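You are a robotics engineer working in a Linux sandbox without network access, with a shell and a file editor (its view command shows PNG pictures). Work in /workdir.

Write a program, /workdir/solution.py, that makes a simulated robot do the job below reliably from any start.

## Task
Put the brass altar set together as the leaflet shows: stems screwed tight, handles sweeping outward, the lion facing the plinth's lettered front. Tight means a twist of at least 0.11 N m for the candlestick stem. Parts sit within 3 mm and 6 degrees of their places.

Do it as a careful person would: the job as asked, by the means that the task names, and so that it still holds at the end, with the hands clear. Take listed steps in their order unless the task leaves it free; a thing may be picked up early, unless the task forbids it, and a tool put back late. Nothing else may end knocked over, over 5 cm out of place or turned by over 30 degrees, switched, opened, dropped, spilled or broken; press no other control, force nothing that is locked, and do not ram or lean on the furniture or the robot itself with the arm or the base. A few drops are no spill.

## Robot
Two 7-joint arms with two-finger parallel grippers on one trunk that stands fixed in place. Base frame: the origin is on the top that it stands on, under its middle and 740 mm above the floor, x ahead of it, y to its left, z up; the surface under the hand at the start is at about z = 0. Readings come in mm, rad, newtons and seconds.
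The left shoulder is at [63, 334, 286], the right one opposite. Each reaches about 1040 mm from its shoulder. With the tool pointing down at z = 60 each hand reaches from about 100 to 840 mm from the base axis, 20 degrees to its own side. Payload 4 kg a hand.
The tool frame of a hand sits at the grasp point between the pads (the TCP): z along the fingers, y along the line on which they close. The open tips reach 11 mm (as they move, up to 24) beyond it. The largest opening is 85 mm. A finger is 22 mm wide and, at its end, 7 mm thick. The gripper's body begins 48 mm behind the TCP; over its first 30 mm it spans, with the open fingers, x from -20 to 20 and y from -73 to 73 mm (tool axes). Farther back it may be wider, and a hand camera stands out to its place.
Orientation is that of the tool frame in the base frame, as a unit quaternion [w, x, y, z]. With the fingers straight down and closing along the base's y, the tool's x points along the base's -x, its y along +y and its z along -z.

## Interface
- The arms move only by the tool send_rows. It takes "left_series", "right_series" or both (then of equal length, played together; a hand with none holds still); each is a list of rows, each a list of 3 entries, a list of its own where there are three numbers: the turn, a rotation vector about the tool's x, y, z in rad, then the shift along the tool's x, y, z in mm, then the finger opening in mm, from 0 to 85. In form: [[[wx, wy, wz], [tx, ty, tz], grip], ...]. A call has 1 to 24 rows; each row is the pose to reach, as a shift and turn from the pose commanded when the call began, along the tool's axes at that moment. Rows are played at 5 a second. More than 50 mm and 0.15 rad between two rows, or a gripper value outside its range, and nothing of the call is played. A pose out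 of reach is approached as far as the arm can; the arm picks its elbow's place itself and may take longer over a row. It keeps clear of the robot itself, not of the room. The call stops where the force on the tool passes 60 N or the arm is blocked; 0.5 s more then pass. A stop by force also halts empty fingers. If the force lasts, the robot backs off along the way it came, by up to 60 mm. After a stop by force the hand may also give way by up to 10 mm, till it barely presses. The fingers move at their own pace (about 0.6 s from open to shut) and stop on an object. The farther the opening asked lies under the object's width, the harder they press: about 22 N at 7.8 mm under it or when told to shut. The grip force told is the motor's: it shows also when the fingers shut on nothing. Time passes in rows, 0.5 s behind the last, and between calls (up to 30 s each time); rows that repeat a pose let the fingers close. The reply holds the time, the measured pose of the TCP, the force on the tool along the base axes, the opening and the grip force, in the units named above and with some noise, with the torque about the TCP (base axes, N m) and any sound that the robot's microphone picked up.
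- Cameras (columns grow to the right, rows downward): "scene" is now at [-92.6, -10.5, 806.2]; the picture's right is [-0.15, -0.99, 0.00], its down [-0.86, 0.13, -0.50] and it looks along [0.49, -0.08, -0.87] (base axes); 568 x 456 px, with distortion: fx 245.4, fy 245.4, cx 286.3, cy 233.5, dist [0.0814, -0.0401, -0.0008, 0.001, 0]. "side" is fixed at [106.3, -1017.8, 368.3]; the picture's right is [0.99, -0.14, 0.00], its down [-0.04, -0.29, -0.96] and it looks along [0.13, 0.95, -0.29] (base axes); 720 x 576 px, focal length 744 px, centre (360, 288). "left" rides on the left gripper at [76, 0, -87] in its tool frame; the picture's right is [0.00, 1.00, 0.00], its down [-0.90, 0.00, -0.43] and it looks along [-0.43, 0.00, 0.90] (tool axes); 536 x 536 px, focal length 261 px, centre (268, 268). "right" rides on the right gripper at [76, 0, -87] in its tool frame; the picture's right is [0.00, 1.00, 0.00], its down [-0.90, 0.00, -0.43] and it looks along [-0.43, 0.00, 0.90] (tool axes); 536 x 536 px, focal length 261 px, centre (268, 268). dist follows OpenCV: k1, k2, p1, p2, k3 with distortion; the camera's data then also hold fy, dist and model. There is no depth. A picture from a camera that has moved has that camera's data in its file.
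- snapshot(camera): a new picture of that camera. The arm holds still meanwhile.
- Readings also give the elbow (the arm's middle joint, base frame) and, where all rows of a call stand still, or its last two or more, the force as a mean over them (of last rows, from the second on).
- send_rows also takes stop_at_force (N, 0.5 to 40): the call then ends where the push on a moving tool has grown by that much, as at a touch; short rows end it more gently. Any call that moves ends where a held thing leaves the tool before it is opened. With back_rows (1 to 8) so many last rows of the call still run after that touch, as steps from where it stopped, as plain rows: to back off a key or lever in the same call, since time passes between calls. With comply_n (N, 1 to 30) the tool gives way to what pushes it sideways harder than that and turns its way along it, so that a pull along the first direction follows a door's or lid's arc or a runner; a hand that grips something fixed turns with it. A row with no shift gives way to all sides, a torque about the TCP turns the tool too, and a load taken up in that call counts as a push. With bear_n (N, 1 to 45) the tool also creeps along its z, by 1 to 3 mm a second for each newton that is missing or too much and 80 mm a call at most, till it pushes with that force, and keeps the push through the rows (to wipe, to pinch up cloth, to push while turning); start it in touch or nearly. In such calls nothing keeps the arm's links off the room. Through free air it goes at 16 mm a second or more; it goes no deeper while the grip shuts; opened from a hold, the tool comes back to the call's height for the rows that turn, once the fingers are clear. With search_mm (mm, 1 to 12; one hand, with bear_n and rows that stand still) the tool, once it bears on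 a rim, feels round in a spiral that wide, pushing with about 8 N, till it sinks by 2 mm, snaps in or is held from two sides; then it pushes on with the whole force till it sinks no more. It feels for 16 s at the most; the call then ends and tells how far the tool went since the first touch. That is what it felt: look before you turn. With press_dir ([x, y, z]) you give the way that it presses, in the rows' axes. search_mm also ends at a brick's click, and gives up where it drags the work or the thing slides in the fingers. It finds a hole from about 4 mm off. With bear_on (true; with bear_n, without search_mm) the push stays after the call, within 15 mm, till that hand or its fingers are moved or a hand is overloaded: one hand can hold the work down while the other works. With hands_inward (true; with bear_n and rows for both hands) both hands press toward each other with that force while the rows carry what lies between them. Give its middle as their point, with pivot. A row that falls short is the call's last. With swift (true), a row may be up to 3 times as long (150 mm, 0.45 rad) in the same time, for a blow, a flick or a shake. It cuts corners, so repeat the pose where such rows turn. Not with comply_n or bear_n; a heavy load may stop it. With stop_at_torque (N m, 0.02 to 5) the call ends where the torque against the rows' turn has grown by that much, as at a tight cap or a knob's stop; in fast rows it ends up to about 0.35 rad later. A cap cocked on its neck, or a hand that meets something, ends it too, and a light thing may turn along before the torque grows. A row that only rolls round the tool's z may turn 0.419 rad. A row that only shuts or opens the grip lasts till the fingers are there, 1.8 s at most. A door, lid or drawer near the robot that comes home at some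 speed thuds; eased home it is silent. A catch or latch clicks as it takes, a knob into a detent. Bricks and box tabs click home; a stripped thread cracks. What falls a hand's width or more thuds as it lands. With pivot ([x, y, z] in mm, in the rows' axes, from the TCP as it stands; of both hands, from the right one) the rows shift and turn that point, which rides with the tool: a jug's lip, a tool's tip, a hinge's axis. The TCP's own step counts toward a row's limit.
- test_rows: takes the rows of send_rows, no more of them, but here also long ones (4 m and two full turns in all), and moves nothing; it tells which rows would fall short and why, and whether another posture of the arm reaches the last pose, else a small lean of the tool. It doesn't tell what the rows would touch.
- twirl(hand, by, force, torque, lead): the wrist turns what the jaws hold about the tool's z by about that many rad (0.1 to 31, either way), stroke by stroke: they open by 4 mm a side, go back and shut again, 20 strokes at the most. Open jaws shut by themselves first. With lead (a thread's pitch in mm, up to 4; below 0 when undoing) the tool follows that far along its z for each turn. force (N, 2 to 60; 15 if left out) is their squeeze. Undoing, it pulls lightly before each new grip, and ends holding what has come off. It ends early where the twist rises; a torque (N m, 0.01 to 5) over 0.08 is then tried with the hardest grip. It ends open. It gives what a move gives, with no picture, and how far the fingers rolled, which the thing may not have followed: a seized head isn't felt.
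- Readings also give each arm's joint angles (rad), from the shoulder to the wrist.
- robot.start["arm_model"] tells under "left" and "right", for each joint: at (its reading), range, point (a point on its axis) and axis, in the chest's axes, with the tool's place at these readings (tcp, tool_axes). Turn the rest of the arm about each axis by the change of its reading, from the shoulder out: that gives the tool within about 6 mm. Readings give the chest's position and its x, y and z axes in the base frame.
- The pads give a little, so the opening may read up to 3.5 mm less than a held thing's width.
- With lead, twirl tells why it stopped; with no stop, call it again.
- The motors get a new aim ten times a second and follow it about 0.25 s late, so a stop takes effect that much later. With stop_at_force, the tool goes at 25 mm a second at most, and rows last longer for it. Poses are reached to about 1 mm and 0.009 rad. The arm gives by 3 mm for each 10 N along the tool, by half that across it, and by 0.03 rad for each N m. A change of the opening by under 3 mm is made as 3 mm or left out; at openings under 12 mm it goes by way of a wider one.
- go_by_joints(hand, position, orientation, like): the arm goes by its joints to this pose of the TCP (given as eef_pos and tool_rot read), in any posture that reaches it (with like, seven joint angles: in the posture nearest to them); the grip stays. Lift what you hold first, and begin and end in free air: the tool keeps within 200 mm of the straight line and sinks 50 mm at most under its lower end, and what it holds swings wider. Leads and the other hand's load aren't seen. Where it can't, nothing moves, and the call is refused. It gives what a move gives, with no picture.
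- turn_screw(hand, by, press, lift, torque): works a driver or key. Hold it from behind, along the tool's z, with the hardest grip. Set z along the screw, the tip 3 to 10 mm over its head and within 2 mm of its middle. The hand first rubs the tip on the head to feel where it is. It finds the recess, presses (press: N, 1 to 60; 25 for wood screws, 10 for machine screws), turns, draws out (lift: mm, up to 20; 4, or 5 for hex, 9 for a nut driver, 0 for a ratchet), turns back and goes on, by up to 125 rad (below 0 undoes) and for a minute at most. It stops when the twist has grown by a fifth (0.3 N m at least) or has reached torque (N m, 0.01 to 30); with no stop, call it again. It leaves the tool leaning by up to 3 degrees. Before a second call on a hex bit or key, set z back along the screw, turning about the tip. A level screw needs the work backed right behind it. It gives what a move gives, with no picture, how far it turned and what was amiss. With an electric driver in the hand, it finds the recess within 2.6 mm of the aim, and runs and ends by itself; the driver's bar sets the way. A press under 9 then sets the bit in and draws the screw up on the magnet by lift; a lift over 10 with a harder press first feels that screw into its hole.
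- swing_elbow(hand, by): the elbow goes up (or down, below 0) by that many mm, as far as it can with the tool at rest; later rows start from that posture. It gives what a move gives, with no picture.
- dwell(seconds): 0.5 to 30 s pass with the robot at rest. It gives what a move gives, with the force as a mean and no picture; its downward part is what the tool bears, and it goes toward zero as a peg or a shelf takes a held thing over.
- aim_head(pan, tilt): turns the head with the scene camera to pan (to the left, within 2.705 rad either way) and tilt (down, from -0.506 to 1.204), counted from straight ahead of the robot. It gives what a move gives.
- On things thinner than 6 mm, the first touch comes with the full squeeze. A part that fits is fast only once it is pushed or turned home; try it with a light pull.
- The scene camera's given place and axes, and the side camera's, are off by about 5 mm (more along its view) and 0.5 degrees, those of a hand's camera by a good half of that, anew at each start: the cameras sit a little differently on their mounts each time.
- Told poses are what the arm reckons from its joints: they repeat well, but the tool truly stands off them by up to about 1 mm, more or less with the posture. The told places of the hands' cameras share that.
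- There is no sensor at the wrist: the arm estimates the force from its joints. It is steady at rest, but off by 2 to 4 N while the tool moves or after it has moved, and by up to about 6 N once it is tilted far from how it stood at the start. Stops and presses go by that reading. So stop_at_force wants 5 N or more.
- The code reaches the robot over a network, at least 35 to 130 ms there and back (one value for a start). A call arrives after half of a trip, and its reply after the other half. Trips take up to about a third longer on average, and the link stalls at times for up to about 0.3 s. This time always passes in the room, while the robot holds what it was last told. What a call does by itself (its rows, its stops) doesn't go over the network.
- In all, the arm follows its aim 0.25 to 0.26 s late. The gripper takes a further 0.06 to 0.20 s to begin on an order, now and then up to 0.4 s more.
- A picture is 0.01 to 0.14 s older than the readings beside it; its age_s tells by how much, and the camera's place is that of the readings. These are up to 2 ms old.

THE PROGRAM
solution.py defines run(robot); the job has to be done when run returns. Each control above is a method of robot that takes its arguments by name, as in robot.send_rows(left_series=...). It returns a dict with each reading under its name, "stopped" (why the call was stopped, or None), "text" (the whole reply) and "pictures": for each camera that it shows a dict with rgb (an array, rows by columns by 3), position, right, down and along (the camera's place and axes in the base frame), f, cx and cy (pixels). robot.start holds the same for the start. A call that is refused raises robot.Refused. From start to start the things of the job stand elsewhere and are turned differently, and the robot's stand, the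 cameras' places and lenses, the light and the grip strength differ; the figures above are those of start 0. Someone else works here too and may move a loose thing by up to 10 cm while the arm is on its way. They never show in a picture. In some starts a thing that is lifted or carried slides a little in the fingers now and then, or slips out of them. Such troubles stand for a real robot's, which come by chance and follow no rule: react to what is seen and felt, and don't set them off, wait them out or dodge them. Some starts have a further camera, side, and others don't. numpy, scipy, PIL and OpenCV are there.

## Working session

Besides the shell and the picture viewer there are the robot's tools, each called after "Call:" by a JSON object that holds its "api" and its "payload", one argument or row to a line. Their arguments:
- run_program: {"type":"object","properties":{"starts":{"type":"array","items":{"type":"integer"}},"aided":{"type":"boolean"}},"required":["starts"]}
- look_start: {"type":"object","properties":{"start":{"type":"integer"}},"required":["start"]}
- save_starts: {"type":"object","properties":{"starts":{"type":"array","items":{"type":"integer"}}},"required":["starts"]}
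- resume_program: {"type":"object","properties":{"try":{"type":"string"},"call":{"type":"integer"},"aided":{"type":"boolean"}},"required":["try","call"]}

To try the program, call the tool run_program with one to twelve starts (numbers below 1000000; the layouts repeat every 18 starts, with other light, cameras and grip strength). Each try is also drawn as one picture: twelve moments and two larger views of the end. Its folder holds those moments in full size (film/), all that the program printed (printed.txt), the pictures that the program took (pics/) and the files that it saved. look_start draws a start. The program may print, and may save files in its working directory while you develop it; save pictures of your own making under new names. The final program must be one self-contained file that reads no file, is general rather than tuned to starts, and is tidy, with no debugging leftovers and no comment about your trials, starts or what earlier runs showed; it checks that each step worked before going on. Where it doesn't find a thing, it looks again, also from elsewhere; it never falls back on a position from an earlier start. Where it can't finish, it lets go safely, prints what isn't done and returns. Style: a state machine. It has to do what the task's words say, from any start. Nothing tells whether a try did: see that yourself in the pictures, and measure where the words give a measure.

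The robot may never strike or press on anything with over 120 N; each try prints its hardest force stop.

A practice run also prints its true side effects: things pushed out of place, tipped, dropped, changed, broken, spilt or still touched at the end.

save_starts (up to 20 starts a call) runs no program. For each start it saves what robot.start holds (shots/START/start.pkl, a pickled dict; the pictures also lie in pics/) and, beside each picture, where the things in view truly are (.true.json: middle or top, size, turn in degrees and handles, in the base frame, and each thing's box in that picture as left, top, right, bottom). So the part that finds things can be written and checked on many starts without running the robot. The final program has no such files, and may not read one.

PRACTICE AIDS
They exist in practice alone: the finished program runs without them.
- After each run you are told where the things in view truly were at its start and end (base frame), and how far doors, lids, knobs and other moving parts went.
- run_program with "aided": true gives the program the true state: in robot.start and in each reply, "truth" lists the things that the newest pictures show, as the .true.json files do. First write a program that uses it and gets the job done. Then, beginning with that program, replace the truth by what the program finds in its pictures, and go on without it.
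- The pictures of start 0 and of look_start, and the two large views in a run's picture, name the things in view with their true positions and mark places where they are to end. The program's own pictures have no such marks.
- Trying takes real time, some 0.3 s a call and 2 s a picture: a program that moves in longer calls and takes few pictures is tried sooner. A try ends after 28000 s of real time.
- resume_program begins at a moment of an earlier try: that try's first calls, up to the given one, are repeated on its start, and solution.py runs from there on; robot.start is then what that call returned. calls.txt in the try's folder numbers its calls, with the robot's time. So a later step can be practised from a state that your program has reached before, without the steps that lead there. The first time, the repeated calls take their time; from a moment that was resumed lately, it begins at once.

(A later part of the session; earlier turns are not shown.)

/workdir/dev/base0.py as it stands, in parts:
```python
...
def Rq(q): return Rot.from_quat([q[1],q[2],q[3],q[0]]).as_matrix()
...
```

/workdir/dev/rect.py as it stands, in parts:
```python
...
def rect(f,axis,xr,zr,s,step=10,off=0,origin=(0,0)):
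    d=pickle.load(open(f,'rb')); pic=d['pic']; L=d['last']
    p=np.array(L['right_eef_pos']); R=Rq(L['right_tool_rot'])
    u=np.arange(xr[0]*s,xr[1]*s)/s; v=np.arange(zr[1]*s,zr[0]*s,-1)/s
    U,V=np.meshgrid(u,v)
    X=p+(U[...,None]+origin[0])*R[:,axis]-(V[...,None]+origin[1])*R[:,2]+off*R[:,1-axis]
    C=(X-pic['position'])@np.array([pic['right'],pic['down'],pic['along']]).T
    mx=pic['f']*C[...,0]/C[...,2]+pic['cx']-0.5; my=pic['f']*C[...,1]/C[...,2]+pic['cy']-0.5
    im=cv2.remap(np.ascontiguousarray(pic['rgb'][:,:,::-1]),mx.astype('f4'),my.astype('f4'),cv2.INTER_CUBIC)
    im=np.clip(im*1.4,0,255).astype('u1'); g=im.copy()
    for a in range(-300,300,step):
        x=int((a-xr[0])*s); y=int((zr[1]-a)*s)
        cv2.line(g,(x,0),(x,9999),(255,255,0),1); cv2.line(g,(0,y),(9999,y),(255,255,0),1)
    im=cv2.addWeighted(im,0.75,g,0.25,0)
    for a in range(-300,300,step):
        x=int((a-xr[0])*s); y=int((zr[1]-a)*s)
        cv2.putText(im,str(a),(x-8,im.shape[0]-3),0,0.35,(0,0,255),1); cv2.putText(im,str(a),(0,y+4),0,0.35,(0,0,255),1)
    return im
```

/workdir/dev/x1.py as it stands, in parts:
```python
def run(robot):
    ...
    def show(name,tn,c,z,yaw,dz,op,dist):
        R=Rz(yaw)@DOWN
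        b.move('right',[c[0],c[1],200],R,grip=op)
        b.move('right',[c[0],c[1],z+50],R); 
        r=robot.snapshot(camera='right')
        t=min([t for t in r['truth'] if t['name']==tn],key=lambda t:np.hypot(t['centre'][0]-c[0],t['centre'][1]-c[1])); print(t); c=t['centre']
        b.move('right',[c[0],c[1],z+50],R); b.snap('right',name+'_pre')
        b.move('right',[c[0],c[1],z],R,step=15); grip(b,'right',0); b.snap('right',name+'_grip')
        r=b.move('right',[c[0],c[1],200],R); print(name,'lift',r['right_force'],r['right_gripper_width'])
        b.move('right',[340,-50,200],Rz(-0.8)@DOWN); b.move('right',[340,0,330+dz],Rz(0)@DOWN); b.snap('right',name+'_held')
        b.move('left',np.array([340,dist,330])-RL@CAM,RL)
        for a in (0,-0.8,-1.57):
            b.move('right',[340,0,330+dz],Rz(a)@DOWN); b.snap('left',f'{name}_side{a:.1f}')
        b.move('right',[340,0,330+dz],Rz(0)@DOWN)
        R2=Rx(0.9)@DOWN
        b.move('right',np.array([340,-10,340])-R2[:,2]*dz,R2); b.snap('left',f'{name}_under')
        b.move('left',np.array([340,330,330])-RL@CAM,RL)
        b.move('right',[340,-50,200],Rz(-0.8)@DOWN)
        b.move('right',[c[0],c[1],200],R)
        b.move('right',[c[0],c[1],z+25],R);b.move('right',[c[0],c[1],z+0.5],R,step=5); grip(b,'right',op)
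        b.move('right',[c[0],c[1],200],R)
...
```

View /workdir/v/a.png

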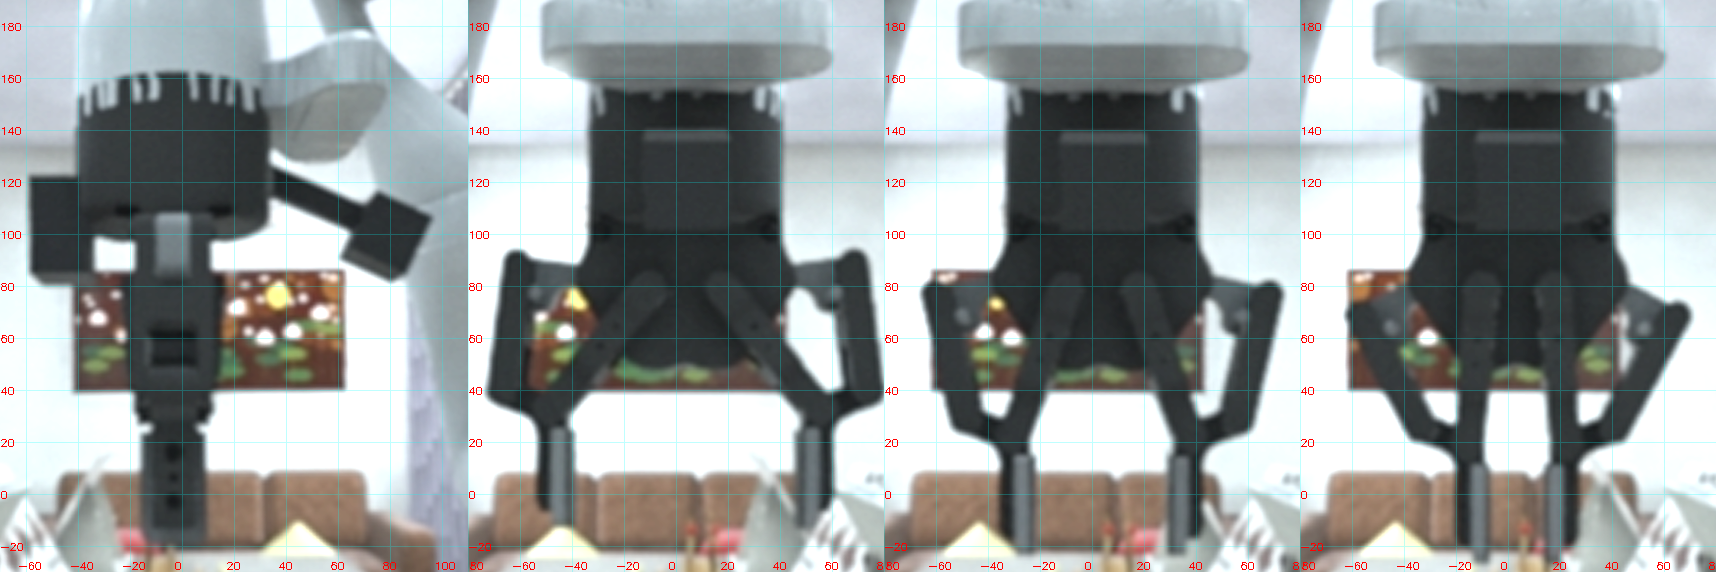

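View /workdir/v/b.png

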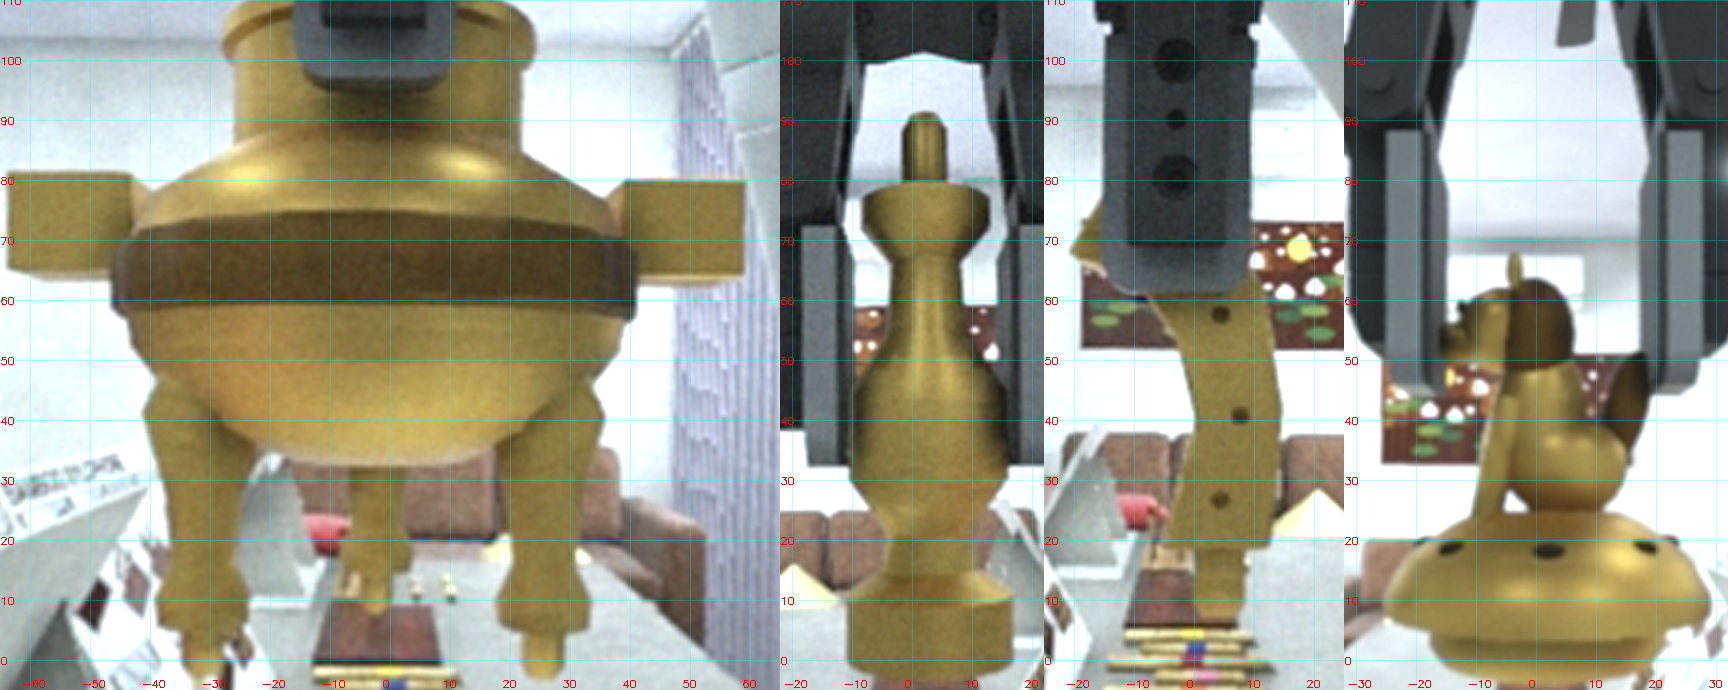

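```bash
cd /workdir; mkdir -p src; cat > src/a_head.py <<'E'
"""Assemble the brass altar set: urn, handles, lion lid, stems, drip pans and sockets, in the leaflet's order.

Every part has a 3D model whose edges are fitted to the hand cameras' pictures, on the table, in the fingers and
in its place. Grasps and paths are chosen against a model of the hands, the arms and the things on the table.
A state machine (class Assembly) takes each part through look, pick, fit and check, and starts it over when a
check fails. Lengths are in mm, angles in rad, poses are 4 x 4 matrices in the base frame.
"""
import itertools

import cv2
import numpy as np
from scipy.spatial import ConvexHull
from scipy.spatial.transform import Rotation

UP = np.array([0.0, 0.0, 1.0])
HANDS = ("left", "right")


# ---------------------------------------------------------------- poses

def pose(position=(0, 0, 0), turn=(0, 0, 0)):
    """Pose from a position and a rotation vector or matrix."""
    T = np.eye(4)
    T[:3, :3] = turn if np.ndim(turn) == 2 else Rotation.from_rotvec(np.array(turn, float)).as_matrix()
    T[:3, 3] = position
    return T


def shift(x=0.0, y=0.0, z=0.0):
    return pose((x, y, z))


def spin(x=0.0, y=0.0, z=0.0):
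    return pose(turn=(x, y, z))


def inverse(T):
    return pose(-T[:3, :3].T @ T[:3, 3], T[:3, :3].T)


def place(T, points):
    return np.asarray(points, float) @ T[:3, :3].T + T[:3, 3]


def turn_of(T):
    return Rotation.from_matrix(T[:3, :3]).as_rotvec()


def yaw_of(T):
    return np.arctan2(T[1, 0], T[0, 0])


def lean_of(T):
    """Angle between a pose's z axis and the vertical."""
    return np.arccos(np.clip(T[2, 2], -1, 1))


def norm(v):
    return np.linalg.norm(v, axis=-1)


def unit(v):
    return v / np.maximum(norm(v), 1e-12)[..., None]


def wrap(angle):
    return (angle + np.pi) % (2 * np.pi) - np.pi


def distance(A, B):
    return norm(A[:3, 3] - B[:3, 3])

E
cat > src/b_mesh.py <<'E'

# ---------------------------------------------------------------- meshes

class Solid:
    """A closed surface through a series of rings; capped at both ends unless the series is a loop."""

    def __init__(self, rings, loop=False):
        self.rings = np.asarray(rings, float)
        count, n = self.rings.shape[:2]
        index = np.arange(count * n).reshape(count, n)
        below, above = (index, np.roll(index, -1, 0)) if loop else (index[:-1], index[1:])
        faces = [np.stack([below, np.roll(below, -1, 1), np.roll(above, -1, 1)], -1),
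                 np.stack([below, np.roll(above, -1, 1), above], -1)]
        if not loop:
            faces += [np.stack([np.roll(index[0], -1), index[0], np.full(n, count * n)], -1),
                      np.stack([index[-1], np.roll(index[-1], -1), np.full(n, count * n + 1)], -1)]
        self.points = np.vstack([self.rings.reshape(-1, 3), self.rings[[0, -1]].mean(1)])
        self.faces = np.vstack([f.reshape(-1, 3) for f in faces])
        if np.linalg.det(self.points[self.faces]).sum() < 0:
            self.faces = self.faces[:, ::-1]


def lathe(profile, at=np.eye(4), sides=40, loop=False):
    """A turned solid from its (radius, height) profile."""
    a = np.arange(sides) * 2 * np.pi / sides
    return Solid([place(at, np.c_[r * np.cos(a), r * np.sin(a), np.full(sides, z)]) for r, z in profile], loop)


def block(sections, at=np.eye(4)):
    """A solid of rectangular sections, each (half length, half width, height)."""
    return Solid([place(at, [(-x, -y, z), (x, -y, z), (x, y, z), (-x, y, z)]) for x, y, z in sections])


def egg(centre, radii, pitch=0.0, sides=14):
    a = np.linspace(0.2, np.pi - 0.2, sides // 2 + 1)
    return lathe(np.c_[np.sin(a), -np.cos(a)], pose(centre, (pitch, 0, 0)) @ np.diag([*radii, 1]), sides)


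class Shape:
    """Solids joined into one rigid thing, with points along all edges and over the surface."""

    def __init__(self, *solids, spacing=1.5):
        self.solids = solids
        starts = np.cumsum([0] + [len(s.points) for s in solids])
        self.points = np.vstack([s.points for s in solids])
        self.faces = np.vstack([s.faces + start for s, start in zip(solids, starts)])
        self.corners = self.points[self.faces]
        areas = np.cross(self.corners[:, 1] - self.corners[:, 0], self.corners[:, 2] - self.corners[:, 0])
        self.normals = unit(areas)
        self.low, self.high = self.points.min(0), self.points.max(0)
        self.middle = (self.low + self.high) / 2
        self.radius = norm(self.points - self.middle).max()
        self.slabs = [s.rings[i:i + 2].reshape(-1, 3) for s in solids for i in range(len(s.rings) - 1)]

        ends = np.sort(np.stack([self.faces, np.roll(self.faces, -1, 1)], -1).reshape(-1, 2), 1)
        order = np.lexsort(ends.T)
        ends, sides = ends[order[::2]], (order // 3).reshape(-1, 2)
        bend = (self.normals[sides[:, 0]] * self.normals[sides[:, 1]]).sum(1)
        ends, sides, bend = ends[bend < 0.99999], sides[bend < 0.99999], bend[bend < 0.99999]
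        span = self.points[ends[:, 1]] - self.points[ends[:, 0]]
        counts = np.ceil(norm(span) / spacing).astype(int)
        edge = np.repeat(np.arange(len(ends)), counts)
        along = np.concatenate([(np.arange(c) + 0.5) / c for c in counts])
        self.edge_points = self.points[ends[edge, 0]] + span[edge] * along[:, None]
        self.edge_ways, self.edge_sides, self.edge_sharp = unit(span)[edge], sides[edge], bend[edge] < 0.7

        random = np.random.default_rng(0)
        weights = norm(areas)
        picks = random.choice(len(weights), int(weights.sum() / spacing ** 2 / 4) + 1, p=weights / weights.sum())
        skin = np.einsum("ij,ijk->ik", random.dirichlet((1, 1, 1), len(picks)), self.corners[picks])
        cloud = np.vstack([self.points, self.edge_points, skin])
        self.cloud = cloud[np.unique(np.round(cloud / (2.5 * spacing)), axis=0, return_index=True)[1]]

E
cat > src/d_vision.py <<'E'

# ---------------------------------------------------------------- pictures and edge fitting

class Thing:
    """A shape at a pose."""

    def __init__(self, kind, T, shape=None):
        self.kind, self.T, self.shape = kind, T, shape or SHAPES[kind]

    @property
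    def middle(self):
        return place(self.T, self.shape.middle)


class View:
    """One picture, with the pose of its camera (x right, y down, z along the view)."""

    def __init__(self, picture, mount=None, screens=()):
        rgb = np.ascontiguousarray(picture["rgb"][..., :3])
        self.f, self.centre = picture["f"], np.array([picture["cx"], picture["cy"]]) - 0.5
        if picture.get("dist") is not None:
            K = np.array([[self.f, 0, self.centre[0]], [0, picture.get("fy", self.f), self.centre[1]], [0, 0, 1]])
            rgb = cv2.undistort(rgb, K, np.array(picture["dist"], float), None, K * [1, self.f / K[1, 1], 1] ** np.eye(3))
        axes = np.array([picture["right"], picture["down"], picture["along"]], float).T
        self.told = pose(picture["position"], Rotation.from_matrix(axes).as_matrix())
        self.mount = np.eye(4) if mount is None else mount
        self.screens = list(screens)
        self.size = np.array(rgb.shape[1::-1])
        self.colour = rgb.astype(np.float32) / self.white(rgb)
        red, green, blue = cv2.split(cv2.GaussianBlur(self.colour, (0, 0), 0.7))
        self.yellow = (green - blue) / (red + green + blue + 0.06)
        self.redness = (red - green) / (red + green + blue + 0.06)
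        self.brass = (self.yellow > 0.085) & (self.redness < 0.11 + 0.3 * self.yellow)

    @staticmethod
    def white(rgb):
        """The colour of the table's top: the usual one among the bright and nearly grey pixels."""
        pixels = rgb[::4, ::4].reshape(-1, 3).astype(np.float32)
        grey = pixels[np.ptp(pixels, axis=1) < 0.22 * pixels.max(1) + 1]
        if len(grey) < 50:
            return np.float32([170, 170, 170])
        level = grey.sum(1)
        return np.maximum(np.median(grey[level >= 0.75 * np.percentile(level, 97)], axis=0), 40)

    @property
    def T(self):
        return self.told @ self.mount

    def project(self, points):
        """Pixels and depths of points."""
        local = place(inverse(self.T), points)
        return self.f * local[..., :2] / np.maximum(local[..., 2:], 1.0) + self.centre, local[..., 2]

    def inside(self, pixels, border=0):
        return ((pixels >= border) & (pixels <= self.size - 1 - border)).all(-1)

    def ground(self, pixels, height):
        """Where the rays through pixels meet a level plane."""
        local = (np.asarray(pixels, float) - self.centre) / self.f
        rays = np.concatenate([local, np.ones_like(local[..., :1])], -1) @ self.T[:3, :3].T
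        return self.T[:3, 3] + rays * (height - self.T[2, 3]) / np.minimum(rays[..., 2:], -1e-3)

    def silhouette(self, things, corner=(0, 0), size=None):
        """Mask of things in the picture, or in a window of it."""
        mask = np.zeros(tuple(self.size if size is None else size)[::-1], np.uint8)
        for thing in things:
            slabs = thing.shape.slabs
            pixels, depth = self.project(place(thing.T, np.vstack(slabs)))
            pixels = np.clip((pixels - corner) * 8, -8e4, 8e4).round().astype(np.int32)
            start = 0
            for slab in slabs:
                span = slice(start, start + len(slab))
                start += len(slab)
                if depth[span].max() > 10:
                    cv2.fillConvexPoly(mask, cv2.convexHull(pixels[span]), 1, cv2.LINE_8, 3)
        return mask.astype(bool)

    def hidden(self, points, things):
        """Which points lie behind any of the things."""
        eye = self.T[:3, 3]
        rays = points - eye
        lengths = norm(rays)
        hidden = np.zeros(len(points), bool)
        for thing in things:
            to_middle = thing.middle - eye
            near = np.flatnonzero(~hidden & (norm(np.cross(rays, to_middle)) < thing.shape.radius * lengths))
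            if not len(near):
                continue
            back = inverse(thing.T)
            corners = thing.shape.corners - place(back, eye)
            offsets = (thing.shape.normals * corners[:, 0]).sum(1)
            corners, normals, offsets = corners[offsets < 0], thing.shape.normals[offsets < 0], offsets[offsets < 0]
            ways = (unit(rays[near]) @ thing.T[:3, :3]).astype(np.float32)
            within = np.ones((len(near), len(corners)), bool)
            for i in range(3):
                within &= ways @ np.cross(corners[:, i], corners[:, i - 1]).T.astype(np.float32) >= 0
            ray, face = np.nonzero(within)
            reach = offsets[face] / np.minimum((ways[ray] * normals[face]).sum(1), -1e-9)
            hidden[near[ray[reach < lengths[near[ray]] - 1.0]]] = True
        return hidden

    def edges(self, thing, others=(), gap=2.5):
        """Indices of a thing's edge points that show in this picture, about gap pixels apart."""
        shape = thing.shape
        eye = place(inverse(thing.T), self.T[:3, 3])
        front = ((eye - shape.corners[:, 0]) * shape.normals).sum(1) > 0
        facing = front[shape.edge_sides].sum(1)
        index = np.flatnonzero((facing == 1) | ((facing == 2) & shape.edge_sharp))
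        points = place(thing.T, shape.edge_points[index])
        pixels, depth = self.project(points)
        across = norm(np.cross(unit(shape.edge_points[index] - eye), shape.edge_ways[index]))
        keep = np.flatnonzero(self.inside(pixels, 4) & (depth > 25) & (across > 0.25))
        keep = keep[np.unique(np.round(pixels[keep] / gap) @ [1, 4096], return_index=True)[1]]
        return index[keep[~self.hidden(points[keep], [thing, *others, *self.screens])]]

    def match(self, thing, index, reach):
        """Look across each edge point for an edge in the picture, up to reach pixels away.

        Gives the points, how far off the edges lie (pixels), how that changes as a point moves, and a weight.
        """
        points = place(thing.T, thing.shape.edge_points[index])
        pixels, depth = self.project(points)
        ways = unit(self.project(points + 0.1 * thing.shape.edge_ways[index] @ thing.T[:3, :3].T)[0] - pixels)
        normals = ways[:, ::-1] * [1, -1]
        steps = np.arange(-reach - 1.5, reach + 1.6, 0.5)
        profile = 0
        for side in (-1, 0, 1):
            grid = (pixels + side * ways)[:, None] + steps[:, None] * normals[:, None]
            profile = profile + cv2.remap(self.colour, grid.astype(np.float32), None, cv2.INTER_CUBIC,
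                                          borderMode=cv2.BORDER_REPLICATE) / 3
        change = profile[:, 2:] - profile[:, :-2]
        slope = norm(change)
        slope = (slope[:, :-2] + 2 * slope[:, 1:-1] + slope[:, 2:]) / 4
        before, here, after, steps = slope[:, :-2], slope[:, 1:-1], slope[:, 2:], steps[3:-3]
        merit = np.where((here >= before) & (here > after), here / (here + 0.08), 0) * np.exp(-(steps / reach) ** 2)
        rows, best = np.arange(len(index)), merit.argmax(1)
        before, here, after = before[rows, best], here[rows, best], after[rows, best]
        misses = steps[best] + 0.25 * (before - after) / np.minimum(before - 2 * here + after, -1e-6)
        weights = np.where(merit[rows, best] > 0, here ** 2 / (here ** 2 + 0.05 ** 2), 0)
        towards = (normals * (pixels - self.centre)).sum(1, keepdims=True)
        slopes = np.hstack([normals * self.f, -towards]) / depth[:, None] @ self.T[:3, :3].T
        return points, np.where(weights > 0, misses, reach), slopes, weights


ON_TABLE = (1e-4, 1e-4, 0.5, 20, 20, 0.3)
COARSE, FINE = (8, 6, 4, 3, 2, 1.5, 1.5), (3, 2, 1.5, 1.5)


def fit(thing, views, freedom=ON_TABLE, reaches=FINE, others=(), axes=np.eye(3), mount=None):
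    """Move a thing until its edges lie on the pictures' edges; gives the share of its edges that then match.

    freedom holds how far it is expected to turn about and shift along the given axes. With mount, the
    correction to the pose of the views' camera is adjusted too, in place.
    """
    spread = np.array([*freedom, 0.008, 0.008, 0.008, 4, 4, 4][:6 if mount is None else 12], float)
    moved, share = np.zeros(len(spread)), 0.0
    for count, reach in enumerate(reaches):
        if count % 3 == 0:
            shown = [(view, view.edges(thing, others)) for view in views]
            shown = [(view, index) for view, index in shown if len(index) >= 8]
            if not shown:
                return 0.0
        centre, rows, misses, weights = thing.middle, [], [], []
        for view, index in shown:
            points, miss, slopes, weight = view.match(thing, index, reach)
            row = [np.cross(points - centre, slopes) @ axes, slopes @ axes]
            if mount is not None:
                camera = view.T
                row += [-np.cross(points - camera[:3, 3], slopes) @ camera[:3, :3], -slopes @ camera[:3, :3]]
            rows.append(np.hstack(row))
            misses.append(miss)
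            weights.append(weight)
        rows, misses, weights = np.vstack(rows), np.concatenate(misses), np.concatenate(weights)
        step = np.zeros(len(spread))
        for scale in (0.7, 0.4, 0.25):
            trust = weights / (1 + ((misses - rows @ step) / (scale * reach)) ** 2) ** 2 / max(1, reach / 2) ** 2
            weighted = rows.T * trust
            step = np.linalg.solve(weighted @ rows + np.diag(spread ** -2), weighted @ misses - moved / spread ** 2)
        moved += step
        thing.T = pose(centre + axes @ step[3:6], axes @ step[:3]) @ pose(-centre) @ thing.T
        if mount is not None:
            mount[:] = mount @ pose(step[9:], step[6:9])
        share = np.mean((np.abs(misses - rows @ step) < 0.8) * np.minimum(1, 2 * weights))
    return share

E
cat > dev/shapes0.py <<'E'
# parameterised shapes for offline refinement
P=dict(
 stem=[14,11,7.5,15,7.2,21,13,30,13,44,6.5,54,5.5,66,10.5,73,10.5,78,3.5,88,2,90,3.3],
 pan=[4.1,27,5,13,24.5,5.5,3,10],
 socket=[10,3,9,6,11,24,12,28,31,10,8,14],
 urn=[33,14,27,38,37,48,41,58,41,71,35,77,23,84,23,99,25,100,102,19.3, 42,58,71, 31,3,7,6.5,12,5,17,6.5,30,8,42, 50,9,9,63,79,4.4],
 plinth=[150,55,22,110,35,25,33,31,26,40,14,48,14,52,3,59,2,61,31,7,3.6,0.5],
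 handle=[6, -7.5,7.5, -10,10,8.5,23,-6,34,6,42,-11,43,0,54, -23,49,-14,62, 4,3.2,-10,3],
 lid=[19,6,26.5,8,23.5,14,18,19,8,24, 0,4,31,8,9,7.5, 0,0,40,6.5,6,10, 0,0,53,8.3,7.5,8, 0,-5,53,6.5,6.5,6.5, 0,-12,50.5,4,3.5,3.5, 0,14,41,3.5,3,8.3,-0.3, 5.5,-3.5,60.5,1.7,1.2,2.6, 4.5,-8.5,22,-5.5,42,2.3, 20,17,2.2],
)
def build(kind,p):
    p=list(p)
    if kind=='stem':
        prof=[(p[-1],10),(p[-1],0),(p[0],0)]+[(p[2*i],p[2*i+1]) for i in range(9)]+[(p[18],p[17]),(p[18],p[19]),(p[20],p[21])]
        return [lathe(prof)]
    if kind=='pan':
        return [lathe([(p[0],0),(p[7],0),(p[1],p[2]),(p[1],p[3]),(p[4],p[3]),(p[4],p[5]),(p[0],p[6])],loop=True)]
    if kind=='socket':
        return [lathe([(3.9,10),(3.9,0),(p[0],0),(p[0],p[1]),(p[2],p[3]),(p[4],p[5]),(p[6],p[7]),(p[6],p[8]),(p[9],p[8]),(p[10],p[11])])]
    if kind=='urn':
        S=[lathe([(p[1],p[0]),(p[2],p[3]),(p[4],p[5]),(p[6],p[7]),(p[8],p[9]),(p[10],p[11]),(p[12],p[13]),(p[14],p[15]),(p[16],p[17]),(p[16],p[18]),(p[19],p[18]),(p[19],80)]),
           lathe([(p[20],p[21]),(p[20],p[22])])]
        r=p[23];q=p[24:34]
        for a in (-90,30,150):
            a=np.radians(a)
            S.append(lathe([(q[0]-1,0),(q[0],1.2),(q[0],q[1]),(q[2],q[1]),(q[2],q[3]),(q[4],q[5]),(q[6],q[7]),(q[8],q[9]),(q[8]-3,q[9]+6)],shift(r*np.cos(a),r*np.sin(a)),16))
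        x,hx,hy,z0,z1,h=p[34:]
        for s in (-1,1): S.append(block([(hx,hy,z0),(hx,hy,z1),(h,h,z1),(h,h,z1-11)],shift(s*x)))
        return S
    if kind=='plinth':
        S=[block([(p[0],p[1],0),(p[0],p[1],p[2])])]
        for s in (-1,1): S.append(lathe([(p[4],p[2])]+[(p[2*i],p[2*i+1]) for i in range(2,7)]+[(p[14],p[13]),(p[14],p[15]),(p[16],p[17])],shift(s*p[3])))
        for a in (-90,30,150):
            a=np.radians(a)
            S.append(lathe([(p[19],p[2]-1),(p[19],p[2]+p[21]),(p[20],p[2]+p[21]),(p[20],p[2]+0.05)],shift(p[18]*np.cos(a),p[18]*np.sin(a)),20))
        return S
    if kind=='handle':
        h=p[0]; sec=[(p[1],0,p[2],0),(p[3],p[4]+10,p[5],p[6])]+[tuple(p[i:i+4]) for i in (7,11,15)]
        S=[Solid([[(-a,-h,b),(-c,-h,d),(-c,h,d),(-a,h,b)] for a,b,c,d in sec])]
        S.append(block([(p[20],p[20],p[21]),(p[19],p[19],p[21]+p[22]),(p[19],p[19],1)]))
        return S
    if kind=='lid':
        S=[lathe([(p[0]-1,0),(p[0],p[1]),(p[2],p[1]),(p[2],p[3]),(p[4],p[5]),(p[6],p[7]),(p[8],p[9])])]
        for i in range(10,40,6): S.append(egg((0,p[i+1],p[i+2]),p[i+3:i+6]))
        S.append(egg((0,p[41],p[42]),p[43:46],p[46]))
        for s in (-1,1):
            S.append(egg((s*p[47],p[48],p[49]),p[50:53],sides=8))
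            a=np.arange(8)*np.pi/4; ring=np.c_[np.cos(a),np.sin(a),0*a]*p[58]
            S.append(Solid([ring+(s*p[53],p[54],p[55]),ring+(s*p[53],p[56],p[57])]))
        for k in range(8):
            a=k*np.pi/4; S.append(egg((p[59]*np.cos(a),p[59]*np.sin(a),p[60]),(p[61],p[61],1.2),sides=8))
        return S
E
cat > dev/env.py <<'E'
import glob,pickle,json,os,sys
def load(*extra,only=None):
    g={}
    for f in (only or sorted(glob.glob('/workdir/src/*.py')))+list(extra): exec(compile(open(f).read(),f,'exec'),g)
    return g
def overlay(g,view,things,s=4,pad=12,others=(),reach=1.5,box=None):
    np=g['np'];cv2=g['cv2']
    pts=np.vstack([view.project(g['place'](t.T,t.shape.points))[0] for t in things])
    lo=np.clip(pts.min(0)-pad,0,view.size-8).astype(int); hi=np.clip(pts.max(0)+pad,lo+8,view.size).astype(int)
    if box: s=min(s,box/max(hi-lo))
    im=np.clip(view.colour[lo[1]:hi[1],lo[0]:hi[0],::-1]*215,0,255).astype('u1')
    im=cv2.resize(im,None,fx=s,fy=s,interpolation=cv2.INTER_CUBIC)
    for t in things:
        idx=view.edges(t,[o for o in list(others)+list(things) if o is not t],gap=1.5)
        if len(idx)==0: continue
        P,m,_,w=view.match(t,idx,reach)
        for u,mm,ww in zip(view.project(P)[0],m,w):
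            c=(0,255,0) if abs(mm)<0.8 and ww>0.3 else (255,0,255)
            cv2.circle(im,tuple(((u-lo+0.5)*s-0.5).round().astype(int)),1 if s>2.5 else 0,c,-1)
    return im
def tile(ims,out,width=1600):
    import numpy as np,cv2
    rows=[[]];w=0
    for i in ims:
        if w+i.shape[1]>width and rows[-1]: rows.append([]);w=0
        rows[-1].append(i);w+=i.shape[1]
    R=[]
    for r in rows:
        H=max(i.shape[0] for i in r); a=np.hstack([cv2.copyMakeBorder(i,0,H-i.shape[0],0,0,0) for i in r]); R.append(a)
    W=max(a.shape[1] for a in R)
    cv2.imwrite(out,np.vstack([cv2.copyMakeBorder(a,0,0,0,W-a.shape[1],0) for a in R]))
E
python3 - <<'E'
import pickle,numpy as np
from dev.base0 import Rq
for s in range(6):
    d=pickle.load(open(f'/workdir/shots/{s}/start.pkl','rb'))
    for h in ('left','right'):
        R=Rq(d[h+'_tool_rot']);p=d['pictures'][h]
        print(s,h,np.round(R.T@(p['position']-np.array(d[h+'_eef_pos'])),1),np.round(R.T@p['along'],4),np.round(R.T@p['right'],4))
E
```

```text
0 left [ 76.8   0.2 -87.5] [-4.312e-01 -9.000e-04  9.022e-01] [-4.e-04  1.e+00  8.e-04]
0 right [ 75.7   0.3 -86.2] [-4.307e-01 -2.000e-04  9.025e-01] [-1.e-03  1.e+00 -2.e-04]
1 left [ 76.1   0.  -87.2] [-4.304e-01 -8.000e-04  9.027e-01] [-9.e-04  1.e+00  5.e-04]
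1 right [ 76.5  -0.6 -86.4] [-4.296e-01  3.000e-04  9.031e-01] [ 6.e-04  1.e+00 -1.e-04]
2 left [ 76.    0.2 -87.2] [-4.314e-01 -6.000e-04  9.021e-01] [-4.e-04  1.e+00  4.e-04]
2 right [ 75.9   0.  -86.6] [-4.312e-01  5.000e-04  9.023e-01] [ 0.e+00  1.e+00 -5.e-04]
3 left [ 76.    0.4 -87.6] [-0.4297  0.0016  0.903 ] [ 0.      1.     -0.0017]
3 right [ 76.2  -0.7 -86.1] [-0.429   0.0023  0.9033] [ 0.0015  1.     -0.0018]
4 left [ 77.3  -0.6 -87.2] [-0.4305 -0.0015  0.9027] [-6.0e-04  1.0e+00  1.4e-03]
4 right [ 76.8   0.8 -86.4] [-4.295e-01 -7.000e-04  9.031e-01] [5.e-04 1.e+00 1.e-03]
5 left [ 76.   -0.2 -87.7] [-4.320e-01 -8.000e-04  9.019e-01] [-1.3e-03  1.0e+00  3.0e-04]
5 right [ 77.   -0.3 -86.2] [-4.313e-01  6.000e-04  9.022e-01] [-6.e-04  1.e+00 -1.e-03]
```

```bash
cd /workdir; python3 - <<'E'
import pickle,numpy as np,glob
from dev.base0 import Rq
for run in ('003_start9','004_start2','005_start9'):
  out={'left':[],'right':[]}
  for f in sorted(glob.glob(f'runs/{run}/*.pkl')):
    d=pickle.load(open(f,'rb')); p=d['pic']; L=d['last']
    for h in ('left','right'):
        R=Rq(L[h+'_tool_rot']); R=R
        m=R.T@(p['position']-np.array(L[h+'_eef_pos']))
        if np.linalg.norm(m-[76,0,-87])<8: out[h].append(np.r_[m,R.T@p['along']*1000,R.T@p['right']*1000])
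  for h in out:
    a=np.array(out[h]); print(run,h,len(a),np.round(a.mean(0),2),np.round(a.std(0),2))
  print(np.round(np.array(out['right'])[:10,:5],1))
E
```

```text
003_start9 left 9 [ 7.63500e+01  2.30000e-01 -8.76000e+01 -4.29970e+02 -0.00000e+00
  9.02830e+02  1.50000e-01  1.00001e+03  9.00000e-02] [0.47 0.34 0.16 0.71 0.85 0.34 0.78 0.01 0.92]
003_start9 right 14 [ 7.5830e+01 -4.0000e-02 -8.5990e+01 -4.2995e+02  2.3000e-01  9.0286e+02
  3.2000e-01  1.0000e+03 -9.0000e-02] [0.27 0.44 0.25 0.77 1.14 0.37 0.78 0.02 0.99]
[[ 7.520e+01  5.000e-01 -8.630e+01 -4.293e+02 -2.000e+00]
 [ 7.600e+01  4.000e-01 -8.610e+01 -4.298e+02  1.100e+00]
 [ 7.600e+01 -6.000e-01 -8.610e+01 -4.299e+02  1.700e+00]
 [ 7.610e+01 -8.000e-01 -8.620e+01 -4.298e+02 -1.000e-01]
 [ 7.560e+01 -1.000e-01 -8.610e+01 -4.292e+02  1.100e+00]
 [ 7.580e+01 -7.000e-01 -8.600e+01 -4.302e+02  6.000e-01]
 [ 7.580e+01  2.000e-01 -8.640e+01 -4.289e+02 -3.000e-01]
 [ 7.560e+01 -4.000e-01 -8.570e+01 -4.313e+02 -6.000e-01]
 [ 7.570e+01  1.000e-01 -8.610e+01 -4.295e+02  1.900e+00]
 [ 7.630e+01  2.000e-01 -8.560e+01 -4.288e+02  1.300e+00]]
004_start2 left 20 [ 7.69200e+01  3.00000e-02 -8.69700e+01 -4.30530e+02 -4.10000e-01
  9.02570e+02 -9.30000e-01  1.00001e+03  3.00000e-02] [0.18 0.18 0.24 0.83 0.92 0.42 0.49 0.01 0.93]
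004_start2 right 15 [ 7.6000e+01  6.0000e-02 -8.6190e+01 -4.2982e+02  1.0600e+00  9.0290e+02
  1.9000e-01  9.9999e+02 -1.0600e+00] [0.27 0.58 0.22 6.25 3.38 2.89 1.14 0.05 3.92]
[[ 7.620e+01  4.000e-01 -8.600e+01 -4.302e+02  1.100e+00]
 [ 7.590e+01  6.000e-01 -8.630e+01 -4.303e+02 -4.000e-01]
 [ 7.620e+01  4.000e-01 -8.630e+01 -4.309e+02  2.500e+00]
 [ 7.600e+01 -0.000e+00 -8.610e+01 -4.323e+02  4.000e-01]
 [ 7.610e+01 -1.000e-01 -8.610e+01 -4.317e+02 -0.000e+00]
 [ 7.600e+01 -3.000e-01 -8.630e+01 -4.307e+02  2.000e+00]
 [ 7.610e+01 -5.000e-01 -8.620e+01 -4.306e+02  8.000e-01]
 [ 7.640e+01  9.000e-01 -8.570e+01 -4.071e+02  1.100e+01]
 [ 7.550e+01 -1.500e+00 -8.620e+01 -4.365e+02 -6.900e+00]
 [ 7.560e+01 -3.000e-01 -8.640e+01 -4.304e+02  1.200e+00]]
005_start9 left 18 [ 7.72700e+01  3.00000e-01 -8.67800e+01 -4.29970e+02 -6.00000e-02
  9.02830e+02  4.00000e-01  1.00001e+03  2.50000e-01] [0.05 0.19 0.15 0.48 0.8  0.23 0.31 0.   0.85]
005_start9 right 9 [ 7.6340e+01  6.6000e-01 -8.6140e+01 -4.3027e+02 -9.8000e-01  9.0269e+02
  5.0000e-02  1.0000e+03  1.1000e+00] [0.5  0.2  0.2  0.59 0.7  0.29 0.84 0.03 0.66]
[[ 7.690e+01  4.000e-01 -8.580e+01 -4.304e+02 -1.100e+00]
 [ 7.560e+01  7.000e-01 -8.590e+01 -4.306e+02 -1.600e+00]
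 [ 7.710e+01  6.000e-01 -8.600e+01 -4.302e+02 -1.400e+00]
 [ 7.670e+01  3.000e-01 -8.600e+01 -4.303e+02 -1.000e-01]
 [ 7.570e+01  7.000e-01 -8.620e+01 -4.306e+02 -7.000e-01]
 [ 7.640e+01  8.000e-01 -8.640e+01 -4.314e+02 -1.100e+00]
 [ 7.640e+01  7.000e-01 -8.630e+01 -4.303e+02  4.000e-01]
 [ 7.590e+01  9.000e-01 -8.640e+01 -4.294e+02 -1.400e+00]
 [ 7.630e+01  9.000e-01 -8.630e+01 -4.293e+02 -1.800e+00]]
```

```bash
cd /workdir; python3 - <<'E'
import pickle,numpy as np,glob
from dev.base0 import Rq
np.set_printoptions(suppress=True,linewidth=200)
for run in ('003_start9',):
  for h in ('left','right'):
   for f in sorted(glob.glob(f'runs/{run}/*.pkl')):
        d=pickle.load(open(f,'rb')); p=d['pic']; L=d['last']
        R=Rq(L[h+'_tool_rot']); t=np.array(L[h+'_eef_pos'])
        A=np.array([p['right'],p['down'],p['along']]).T
        R=A@np.array([[0,1,0],[-.9028,0,-.43],[-.43,0,.9028]])
        m=p['position']-t-R@[76.3,0,-86.8]
        if np.linalg.norm(m)<8: print(h,f[16:].ljust(22),t,np.round(m,1),np.round(L[h+'_joint angles'],1))
E
```

```text
left leaf0.pkl              [497.3 356.1 160.6] [-0.2  0.2  0.8] [-0.9  0.6 -1.1  2.5  2.5  0.7  0.9]
left leaf1.pkl              [499.7 336.9 159.7] [-0.4  0.5  0.6] [-0.9  1.  -1.5  2.5  2.2  1.2  1.2]
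left leaf2.pkl              [535.  369.  214.4] [-0.3  0.4  0.6] [-1.1  0.9 -1.6  2.4  2.   1.   1.5]
left leaf3.pkl              [535.4 501.4 214.2] [-0.3 -0.   1.1] [-1.5  1.  -1.6  2.2  1.9  0.7  2. ]
left pan_0.0_-0.8.pkl       [247.9  53.7  38.8] [-0.5  0.2  0.9] [ 0.2  1.1 -1.4  2.2  1.3  1.2  1.7]
left pan_0.6_-0.8.pkl       [237.7  64.7  55.3] [-0.6  0.1  0.5] [ 0.2  1.2 -1.5  2.5  1.7  1.3  1.2]
left sock_0.0_0.0.pkl       [272.9 380.2  54.2] [-0.5  0.3  0.9] [-1.1  1.1 -1.5  2.5  1.3  1.1  1.8]
left stem_0.0_0.0.pkl       [379.9 241.3  58. ] [-0.5  0.5  0.6] [-0.5  0.9 -1.2  2.2  1.1  0.9  1.7]
left stem_0.6_0.0.pkl       [361.8 240.9  71.8] [-0.6  0.8  0.9] [-0.4  0.8 -1.3  2.5  1.7  1.   1. ]
right foot_0.0_0.0.pkl       [ 409.4 -120.7   91. ] [ 1.   0.3 -0.5] [-0.2  1.1 -1.4  1.9  1.1  1.2  1.6]
right foot_0.7_0.0.pkl       [ 368.3 -119.7  121.7] [ 0.7  0.5 -0.4] [ 0.3  0.8 -1.1  2.5  1.7  1.3  0.4]
right handle_0.0_2.0.pkl     [ 225.4 -302.8  143.3] [ 0.4  0.2 -0.7] [-0.9  0.9 -2.   2.5  0.9  1.2  3.1]
right handle_0.7_2.0.pkl     [ 225.1 -304.1  142.9] [ 0.8  0.1 -0.6] [-0.9  0.9 -2.   2.5  0.9  1.3  3.1]
right lid_0.0_0.2.pkl        [239.9  25.   82.2] [ 0.6  0.1 -0.7] [ 0.4  0.8 -1.1  2.   0.9  0.9  1.4]
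right lid_0.0_1.2.pkl        [202.7  68.7  82.7] [ 0.7  0.2 -0.8] [ 0.5  1.  -1.2  1.9  1.1  1.1  2.2]
right lid_0.8_0.2.pkl        [194.8  15.7 110.6] [ 0.5  0.4 -0.1] [ 1.1  0.8 -1.   2.4  1.5  1.4  0.2]
right lid_0.8_1.2.pkl        [202.2  23.2 102.6] [ 1.1  0.6 -0.4] [ 0.5  0.7 -1.1  2.5  2.   0.8  0.7]
right plinth_0.0_0.0.pkl     [403.8 -10.9 141.2] [ 0.5  0.3 -0.7] [ 0.1  1.1 -1.4  1.6  1.1  1.4  1.5]
right plinth_0.7_0.0.pkl     [318.6 -10.4 149. ] [ 0.8  0.4 -1.1] [ 0.6  0.8 -1.1  2.2  1.5  1.4  0.5]
right urn_0.0_0.0.pkl        [ 417.2 -262.1  142.2] [ 0.6  0.3 -0.6] [-0.3  0.4 -0.7  2.   0.4  0.8  2.6]
right urn_0.0_1.2.pkl        [ 380.7 -209.2  141.4] [ 0.7  0.6 -1. ] [-0.5  0.8 -1.4  2.1  0.9  1.1  3.1]
right urn_0.7_0.0.pkl        [ 365.9 -241.7  155.3] [ 0.5  0.4 -1. ] [-0.7  0.2 -1.2  2.5  1.3  0.3  2. ]
right urn_0.7_1.2.pkl        [ 367.3 -243.6  156.1] [ 0.6  0.6 -0.7] [-1.   0.4 -1.5  2.5  1.4  0.5  1.9]
```

```bash
cd /workdir; cat > src/c_models.py <<'E'

# ---------------------------------------------------------------- the hand

TOOL_DOWN = spin(y=np.pi)
CAMERA = pose((76.3, 0, -86.8), np.array([[0, 1, 0], [-0.90283, 0, -0.43], [-0.43, 0, 0.90283]]).T)


def tip_reach(opening):
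    """How far the finger tips stand beyond the TCP."""
    return np.sqrt(57.15 ** 2 - (opening / 2 - 6.2) ** 2) - 33.15


def hand_boxes(opening):
    """Boxes (pose, half sizes) in the tool frame that cover the hand; the first two are the pads."""
    def box(x0, x1, y0, y1, z0, z1):
        return shift((x0 + x1) / 2, (y0 + y1) / 2, (z0 + z1) / 2), np.abs([x1 - x0, y1 - y0, z1 - z0]) / 2

    def link(y0, z0, y1, z1, width, thickness):
        return (pose((0, (y0 + y1) / 2, (z0 + z1) / 2), (np.arctan2(y0 - y1, z1 - z0), 0, 0)),
                np.array([width, thickness, np.hypot(y1 - y0, z1 - z0) + thickness]) / 2)

    half, tip = opening / 2, tip_reach(opening)
    fingers = [(box(-11, 11, s * half, s * (half + 7), tip - 37.5, tip),
                box(-7.5, 7.5, s * (half + 7), s * (half + 13), tip - 38, tip - 6),
                link(s * (half + 7), tip - 42, s * (half + 26), tip - 51, 29, 13),
                link(s * (half + 26), tip - 51, s * (61 + opening / 14), -65 - opening / 4, 29, 13),
                link(s * (half + 7), tip - 43, s * 12.7, -78, 37, 13)) for s in (-1, 1)]
    return [*itertools.chain(*zip(*fingers)),
            box(-16, 16, -43, 43, -100, -48), box(-38, 38, -38, 38, -190, -98), box(-46, 46, -46, 46, -355, -190),
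            box(-58, -33, -16, 16, -123, -82), box(60, 98, -15, 15, -117, -82), box(30, 62, -6, 6, -128, -102),
            box(35, 82, -47, 47, -178, -128)]


def hand_screens(tool, opening, margin=1.2):
    """The fingers and the palm as things that hide what lies behind them."""
    solids = [block([(x + margin, y + margin, -z - margin), (x + margin, y + margin, z + margin)], T)
              for T, (x, y, z) in hand_boxes(opening)[:11]]
    return [Thing("hand", tool, Shape(*solids, spacing=50))]

E
sed -i 's/        self.edge_ways, self.edge_sides, self.edge_sharp = /        self.dev_ends, self.dev_along = ends[edge], along\n&/' src/b_mesh.py
cat > dev/fitshape.py <<'E'
from dev.env import *
g=load('/workdir/dev/shapes0.py'); globals().update(g)
from dev.base0 import Rq
np.set_printoptions(suppress=True,linewidth=200,precision=2)
def tool(L,h): return pose(L[h+'_eef_pos'],Rq(L[h+'_tool_rot']))
def getview(f):
    d=pickle.load(open(f,'rb')); L=d['last']
    sc=[]
    for h in HANDS:
        own=norm(np.array(L[h+'_eef_pos'])-d['pic']['position'])<120 and abs(place(inverse(tool(L,h)),d['pic']['position'])[0]-76)<3
        sc+=hand_screens(tool(L,h),L[h+'_gripper_width'],1.2 if own else 3.5)
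    return View(d['pic'],screens=sc),L
def shapefit(kind,obs,p,fixed=(),iters=14,sig=1.0):
    p=np.array(p,float);p0=p.copy(); n=len(p)
    sp=np.full(n,sig); sp[list(fixed)]=1e-3
    sh=Shape(*build(kind,p))
    things=[Thing(kind,T,sh) for v,T in obs]
    for t,(v,T) in zip(things,obs):
        fit(t,[v],(0.02,0.02,0.05,4,4,4),(10,8,6,4,3,2)); fit(t,[v],(0.03,0.03,0.05,4,4,4),(4,3,2,2))
    for it in range(iters):
        reach=3 if it<4 else 2 if it<8 else 1.5
        sh=Shape(*build(kind,p),spacing=0.8)
        dV=np.array([np.vstack([s.points for s in build(kind,p+1e-3*np.eye(n)[k])])-sh.points for k in range(n)])/1e-3
        N=n+6*len(obs); H=np.zeros((N,N)); b=np.zeros(N); H[:n,:n]=np.diag(sp**-2.); b[:n]=(p0-p)/sp**2; tot=[]
        for j,(t,(v,T)) in enumerate(zip(things,obs)):
            t.shape=sh; idx=v.edges(t,gap=1.5); X,m,sl,w=v.match(t,idx,reach)
            e=sh.dev_ends[idx];a=sh.dev_along[idx][None,:,None]
            dP=dV[:,e[:,0]]*(1-a)+dV[:,e[:,1]]*a
            J=np.zeros((len(idx),N)); J[:,:n]=np.einsum('kij,ij->ik',dP,sl@t.T[:3,:3]); J[:,n+6*j:n+6*j+6]=np.hstack([np.cross(X-t.middle,sl),sl])
            w=w/(1+(m/(0.4*reach))**2)**2
            H+=(J.T*w)@J; b+=(J.T*w)@m; k=np.arange(n+6*j,n+6*j+6); H[k,k]+=np.array([0.01]*3+[0.7]*3)**-2
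            tot.append(np.sqrt((w*m*m).sum()/w.sum()))
        s=np.linalg.solve(H,b); p+=s[:n]
        for j,t in enumerate(things):
            c=t.middle; d=s[n+6*j:n+6*j+6]; t.T=pose(c+d[3:],d[:3])@pose(-c)@t.T
    print(kind,'rms',np.array(tot)); print(np.round(p,2).tolist())
    print('  size',sh.high-sh.low, 'moved',[np.round(t.middle-place(T,sh.middle),1).tolist() for t,(v,T) in zip(things,obs)])
    return p,[overlay(g,v,[t],box=400) for t,(v,T) in zip(things,obs)]
D=np.radians
def held(run,name,c,z,toolyaw,Tobj,ks=('side0.0','side-0.8','side-1.6','under','held')):
    G=inverse(pose((c[0],c[1],z),(0,0,toolyaw))@TOOL_DOWN)@Tobj
    out=[]
    for k in ks:
        v,L=getview(f'runs/{run}/{name}_{k}.pkl'); out.append((v,tool(L,'right')@G))
    return out
def table(pat,T): return [(getview(f)[0],T) for f in sorted(glob.glob(pat))]
def Z(x,y,z,a): return pose((x,y,z),(0,0,D(a)))
OBS=dict(
 stem=lambda: held('004_start2','stem',(347,-264),56,0,Z(347,-264,0,0))+table('runs/003_start9/stem_*',pose((320,241,14),(0,0,D(-89)))@spin(y=D(91))@shift(z=-45)),
 urn=lambda: held('004_start2','urn',(379,-145),108,D(-70),Z(379,-145,0,-70))+table('runs/003_start9/urn_*',Z(360,-262,0,77)),
 lid=lambda: held('005_start9','lid',(181,12),68,D(-110),Z(181,12,0,-110))+table('runs/003_start9/lid_*',Z(181,12,0,-110)),
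 pan=lambda: held('005_start9','pan',(205,99),21,D(-60),Z(205,99,0,0))+table('runs/003_start9/pan_*',Z(205,99,0,0)),
 plinth=lambda: table('runs/003_start9/plinth_*',Z(351,-11,0,-91))+table('runs/003_start9/foot_*',Z(351,-11,0,-91))+table('runs/003_start9/lid_0.8_0.2*',Z(351,-11,0,-91)),
 handle=lambda: held('004_start2','handle',(251,-94),84,D(-76),Z(251,-94,0,-76)@shift(-6,0,20)@spin(z=np.pi)@spin(z=np.pi),('side0.0','side-0.8','side-1.6','under')),
)
if __name__=='__main__':
    ims=[]
    for kind in sys.argv[1:]:
        p,im=shapefit(kind,OBS[kind](),P[kind],fixed={'stem':(0,21),'urn':(18,),'lid':(2,),'pan':(1,),'plinth':(0,1),'handle':(0,)}[kind]); ims+=im
    tile(ims,'v/a.png')
E
time timeout 500 python3 -m dev.fitshape stem urn
```

```text
stem rms [0.17 0.2  0.22 0.22 0.16 0.21 0.19]
[14.0, 11.08, 8.01, 15.18, 7.19, 21.28, 13.56, 30.44, 13.57, 44.32, 7.04, 54.47, 5.95, 66.4, 10.87, 72.64, 10.92, 76.77, 3.92, 88.11, 1.43, 90.0, 3.08]
  size [28. 28. 90.] moved [[1.7, -2.0, 0.0], [1.8, -1.6, -0.0], [2.5, -1.9, -0.1], [1.8, -1.5, 0.1], [-4.5, 0.6, 3.0], [-1.7, -1.8, 0.4], [-2.3, -1.1, 0.3]]
urn rms [0.25 0.26 0.24 0.31 0.23 0.23 0.24 0.23 0.23]
[32.3, 13.98, 28.82, 37.58, 37.86, 47.65, 42.31, 57.38, 40.04, 71.3, 34.18, 75.48, 23.92, 82.25, 23.82, 98.22, 25.93, 98.98, 102.0, 19.78, 41.39, 55.0, 68.55, 29.97, 3.25, 7.47, 6.93, 12.86, 4.82, 17.41, 6.21, 29.9, 9.31, 40.5, 48.78, 9.74, 8.29, 62.48, 77.97, 4.49]
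  size [117.07  84.47 102.  ] moved [[2.3, -0.6, 1.2], [2.8, -0.5, 0.4], [3.1, -0.5, 0.7], [2.7, -1.4, 0.6], [0.1, 4.7, 4.2], [0.5, -0.2, -0.3], [0.4, 0.1, -0.3], [0.3, 0.1, -0.2], [0.5, 0.1, 0.0]]
real	0m4.161s
user	0m7.937s
sys	0m0.117s
```

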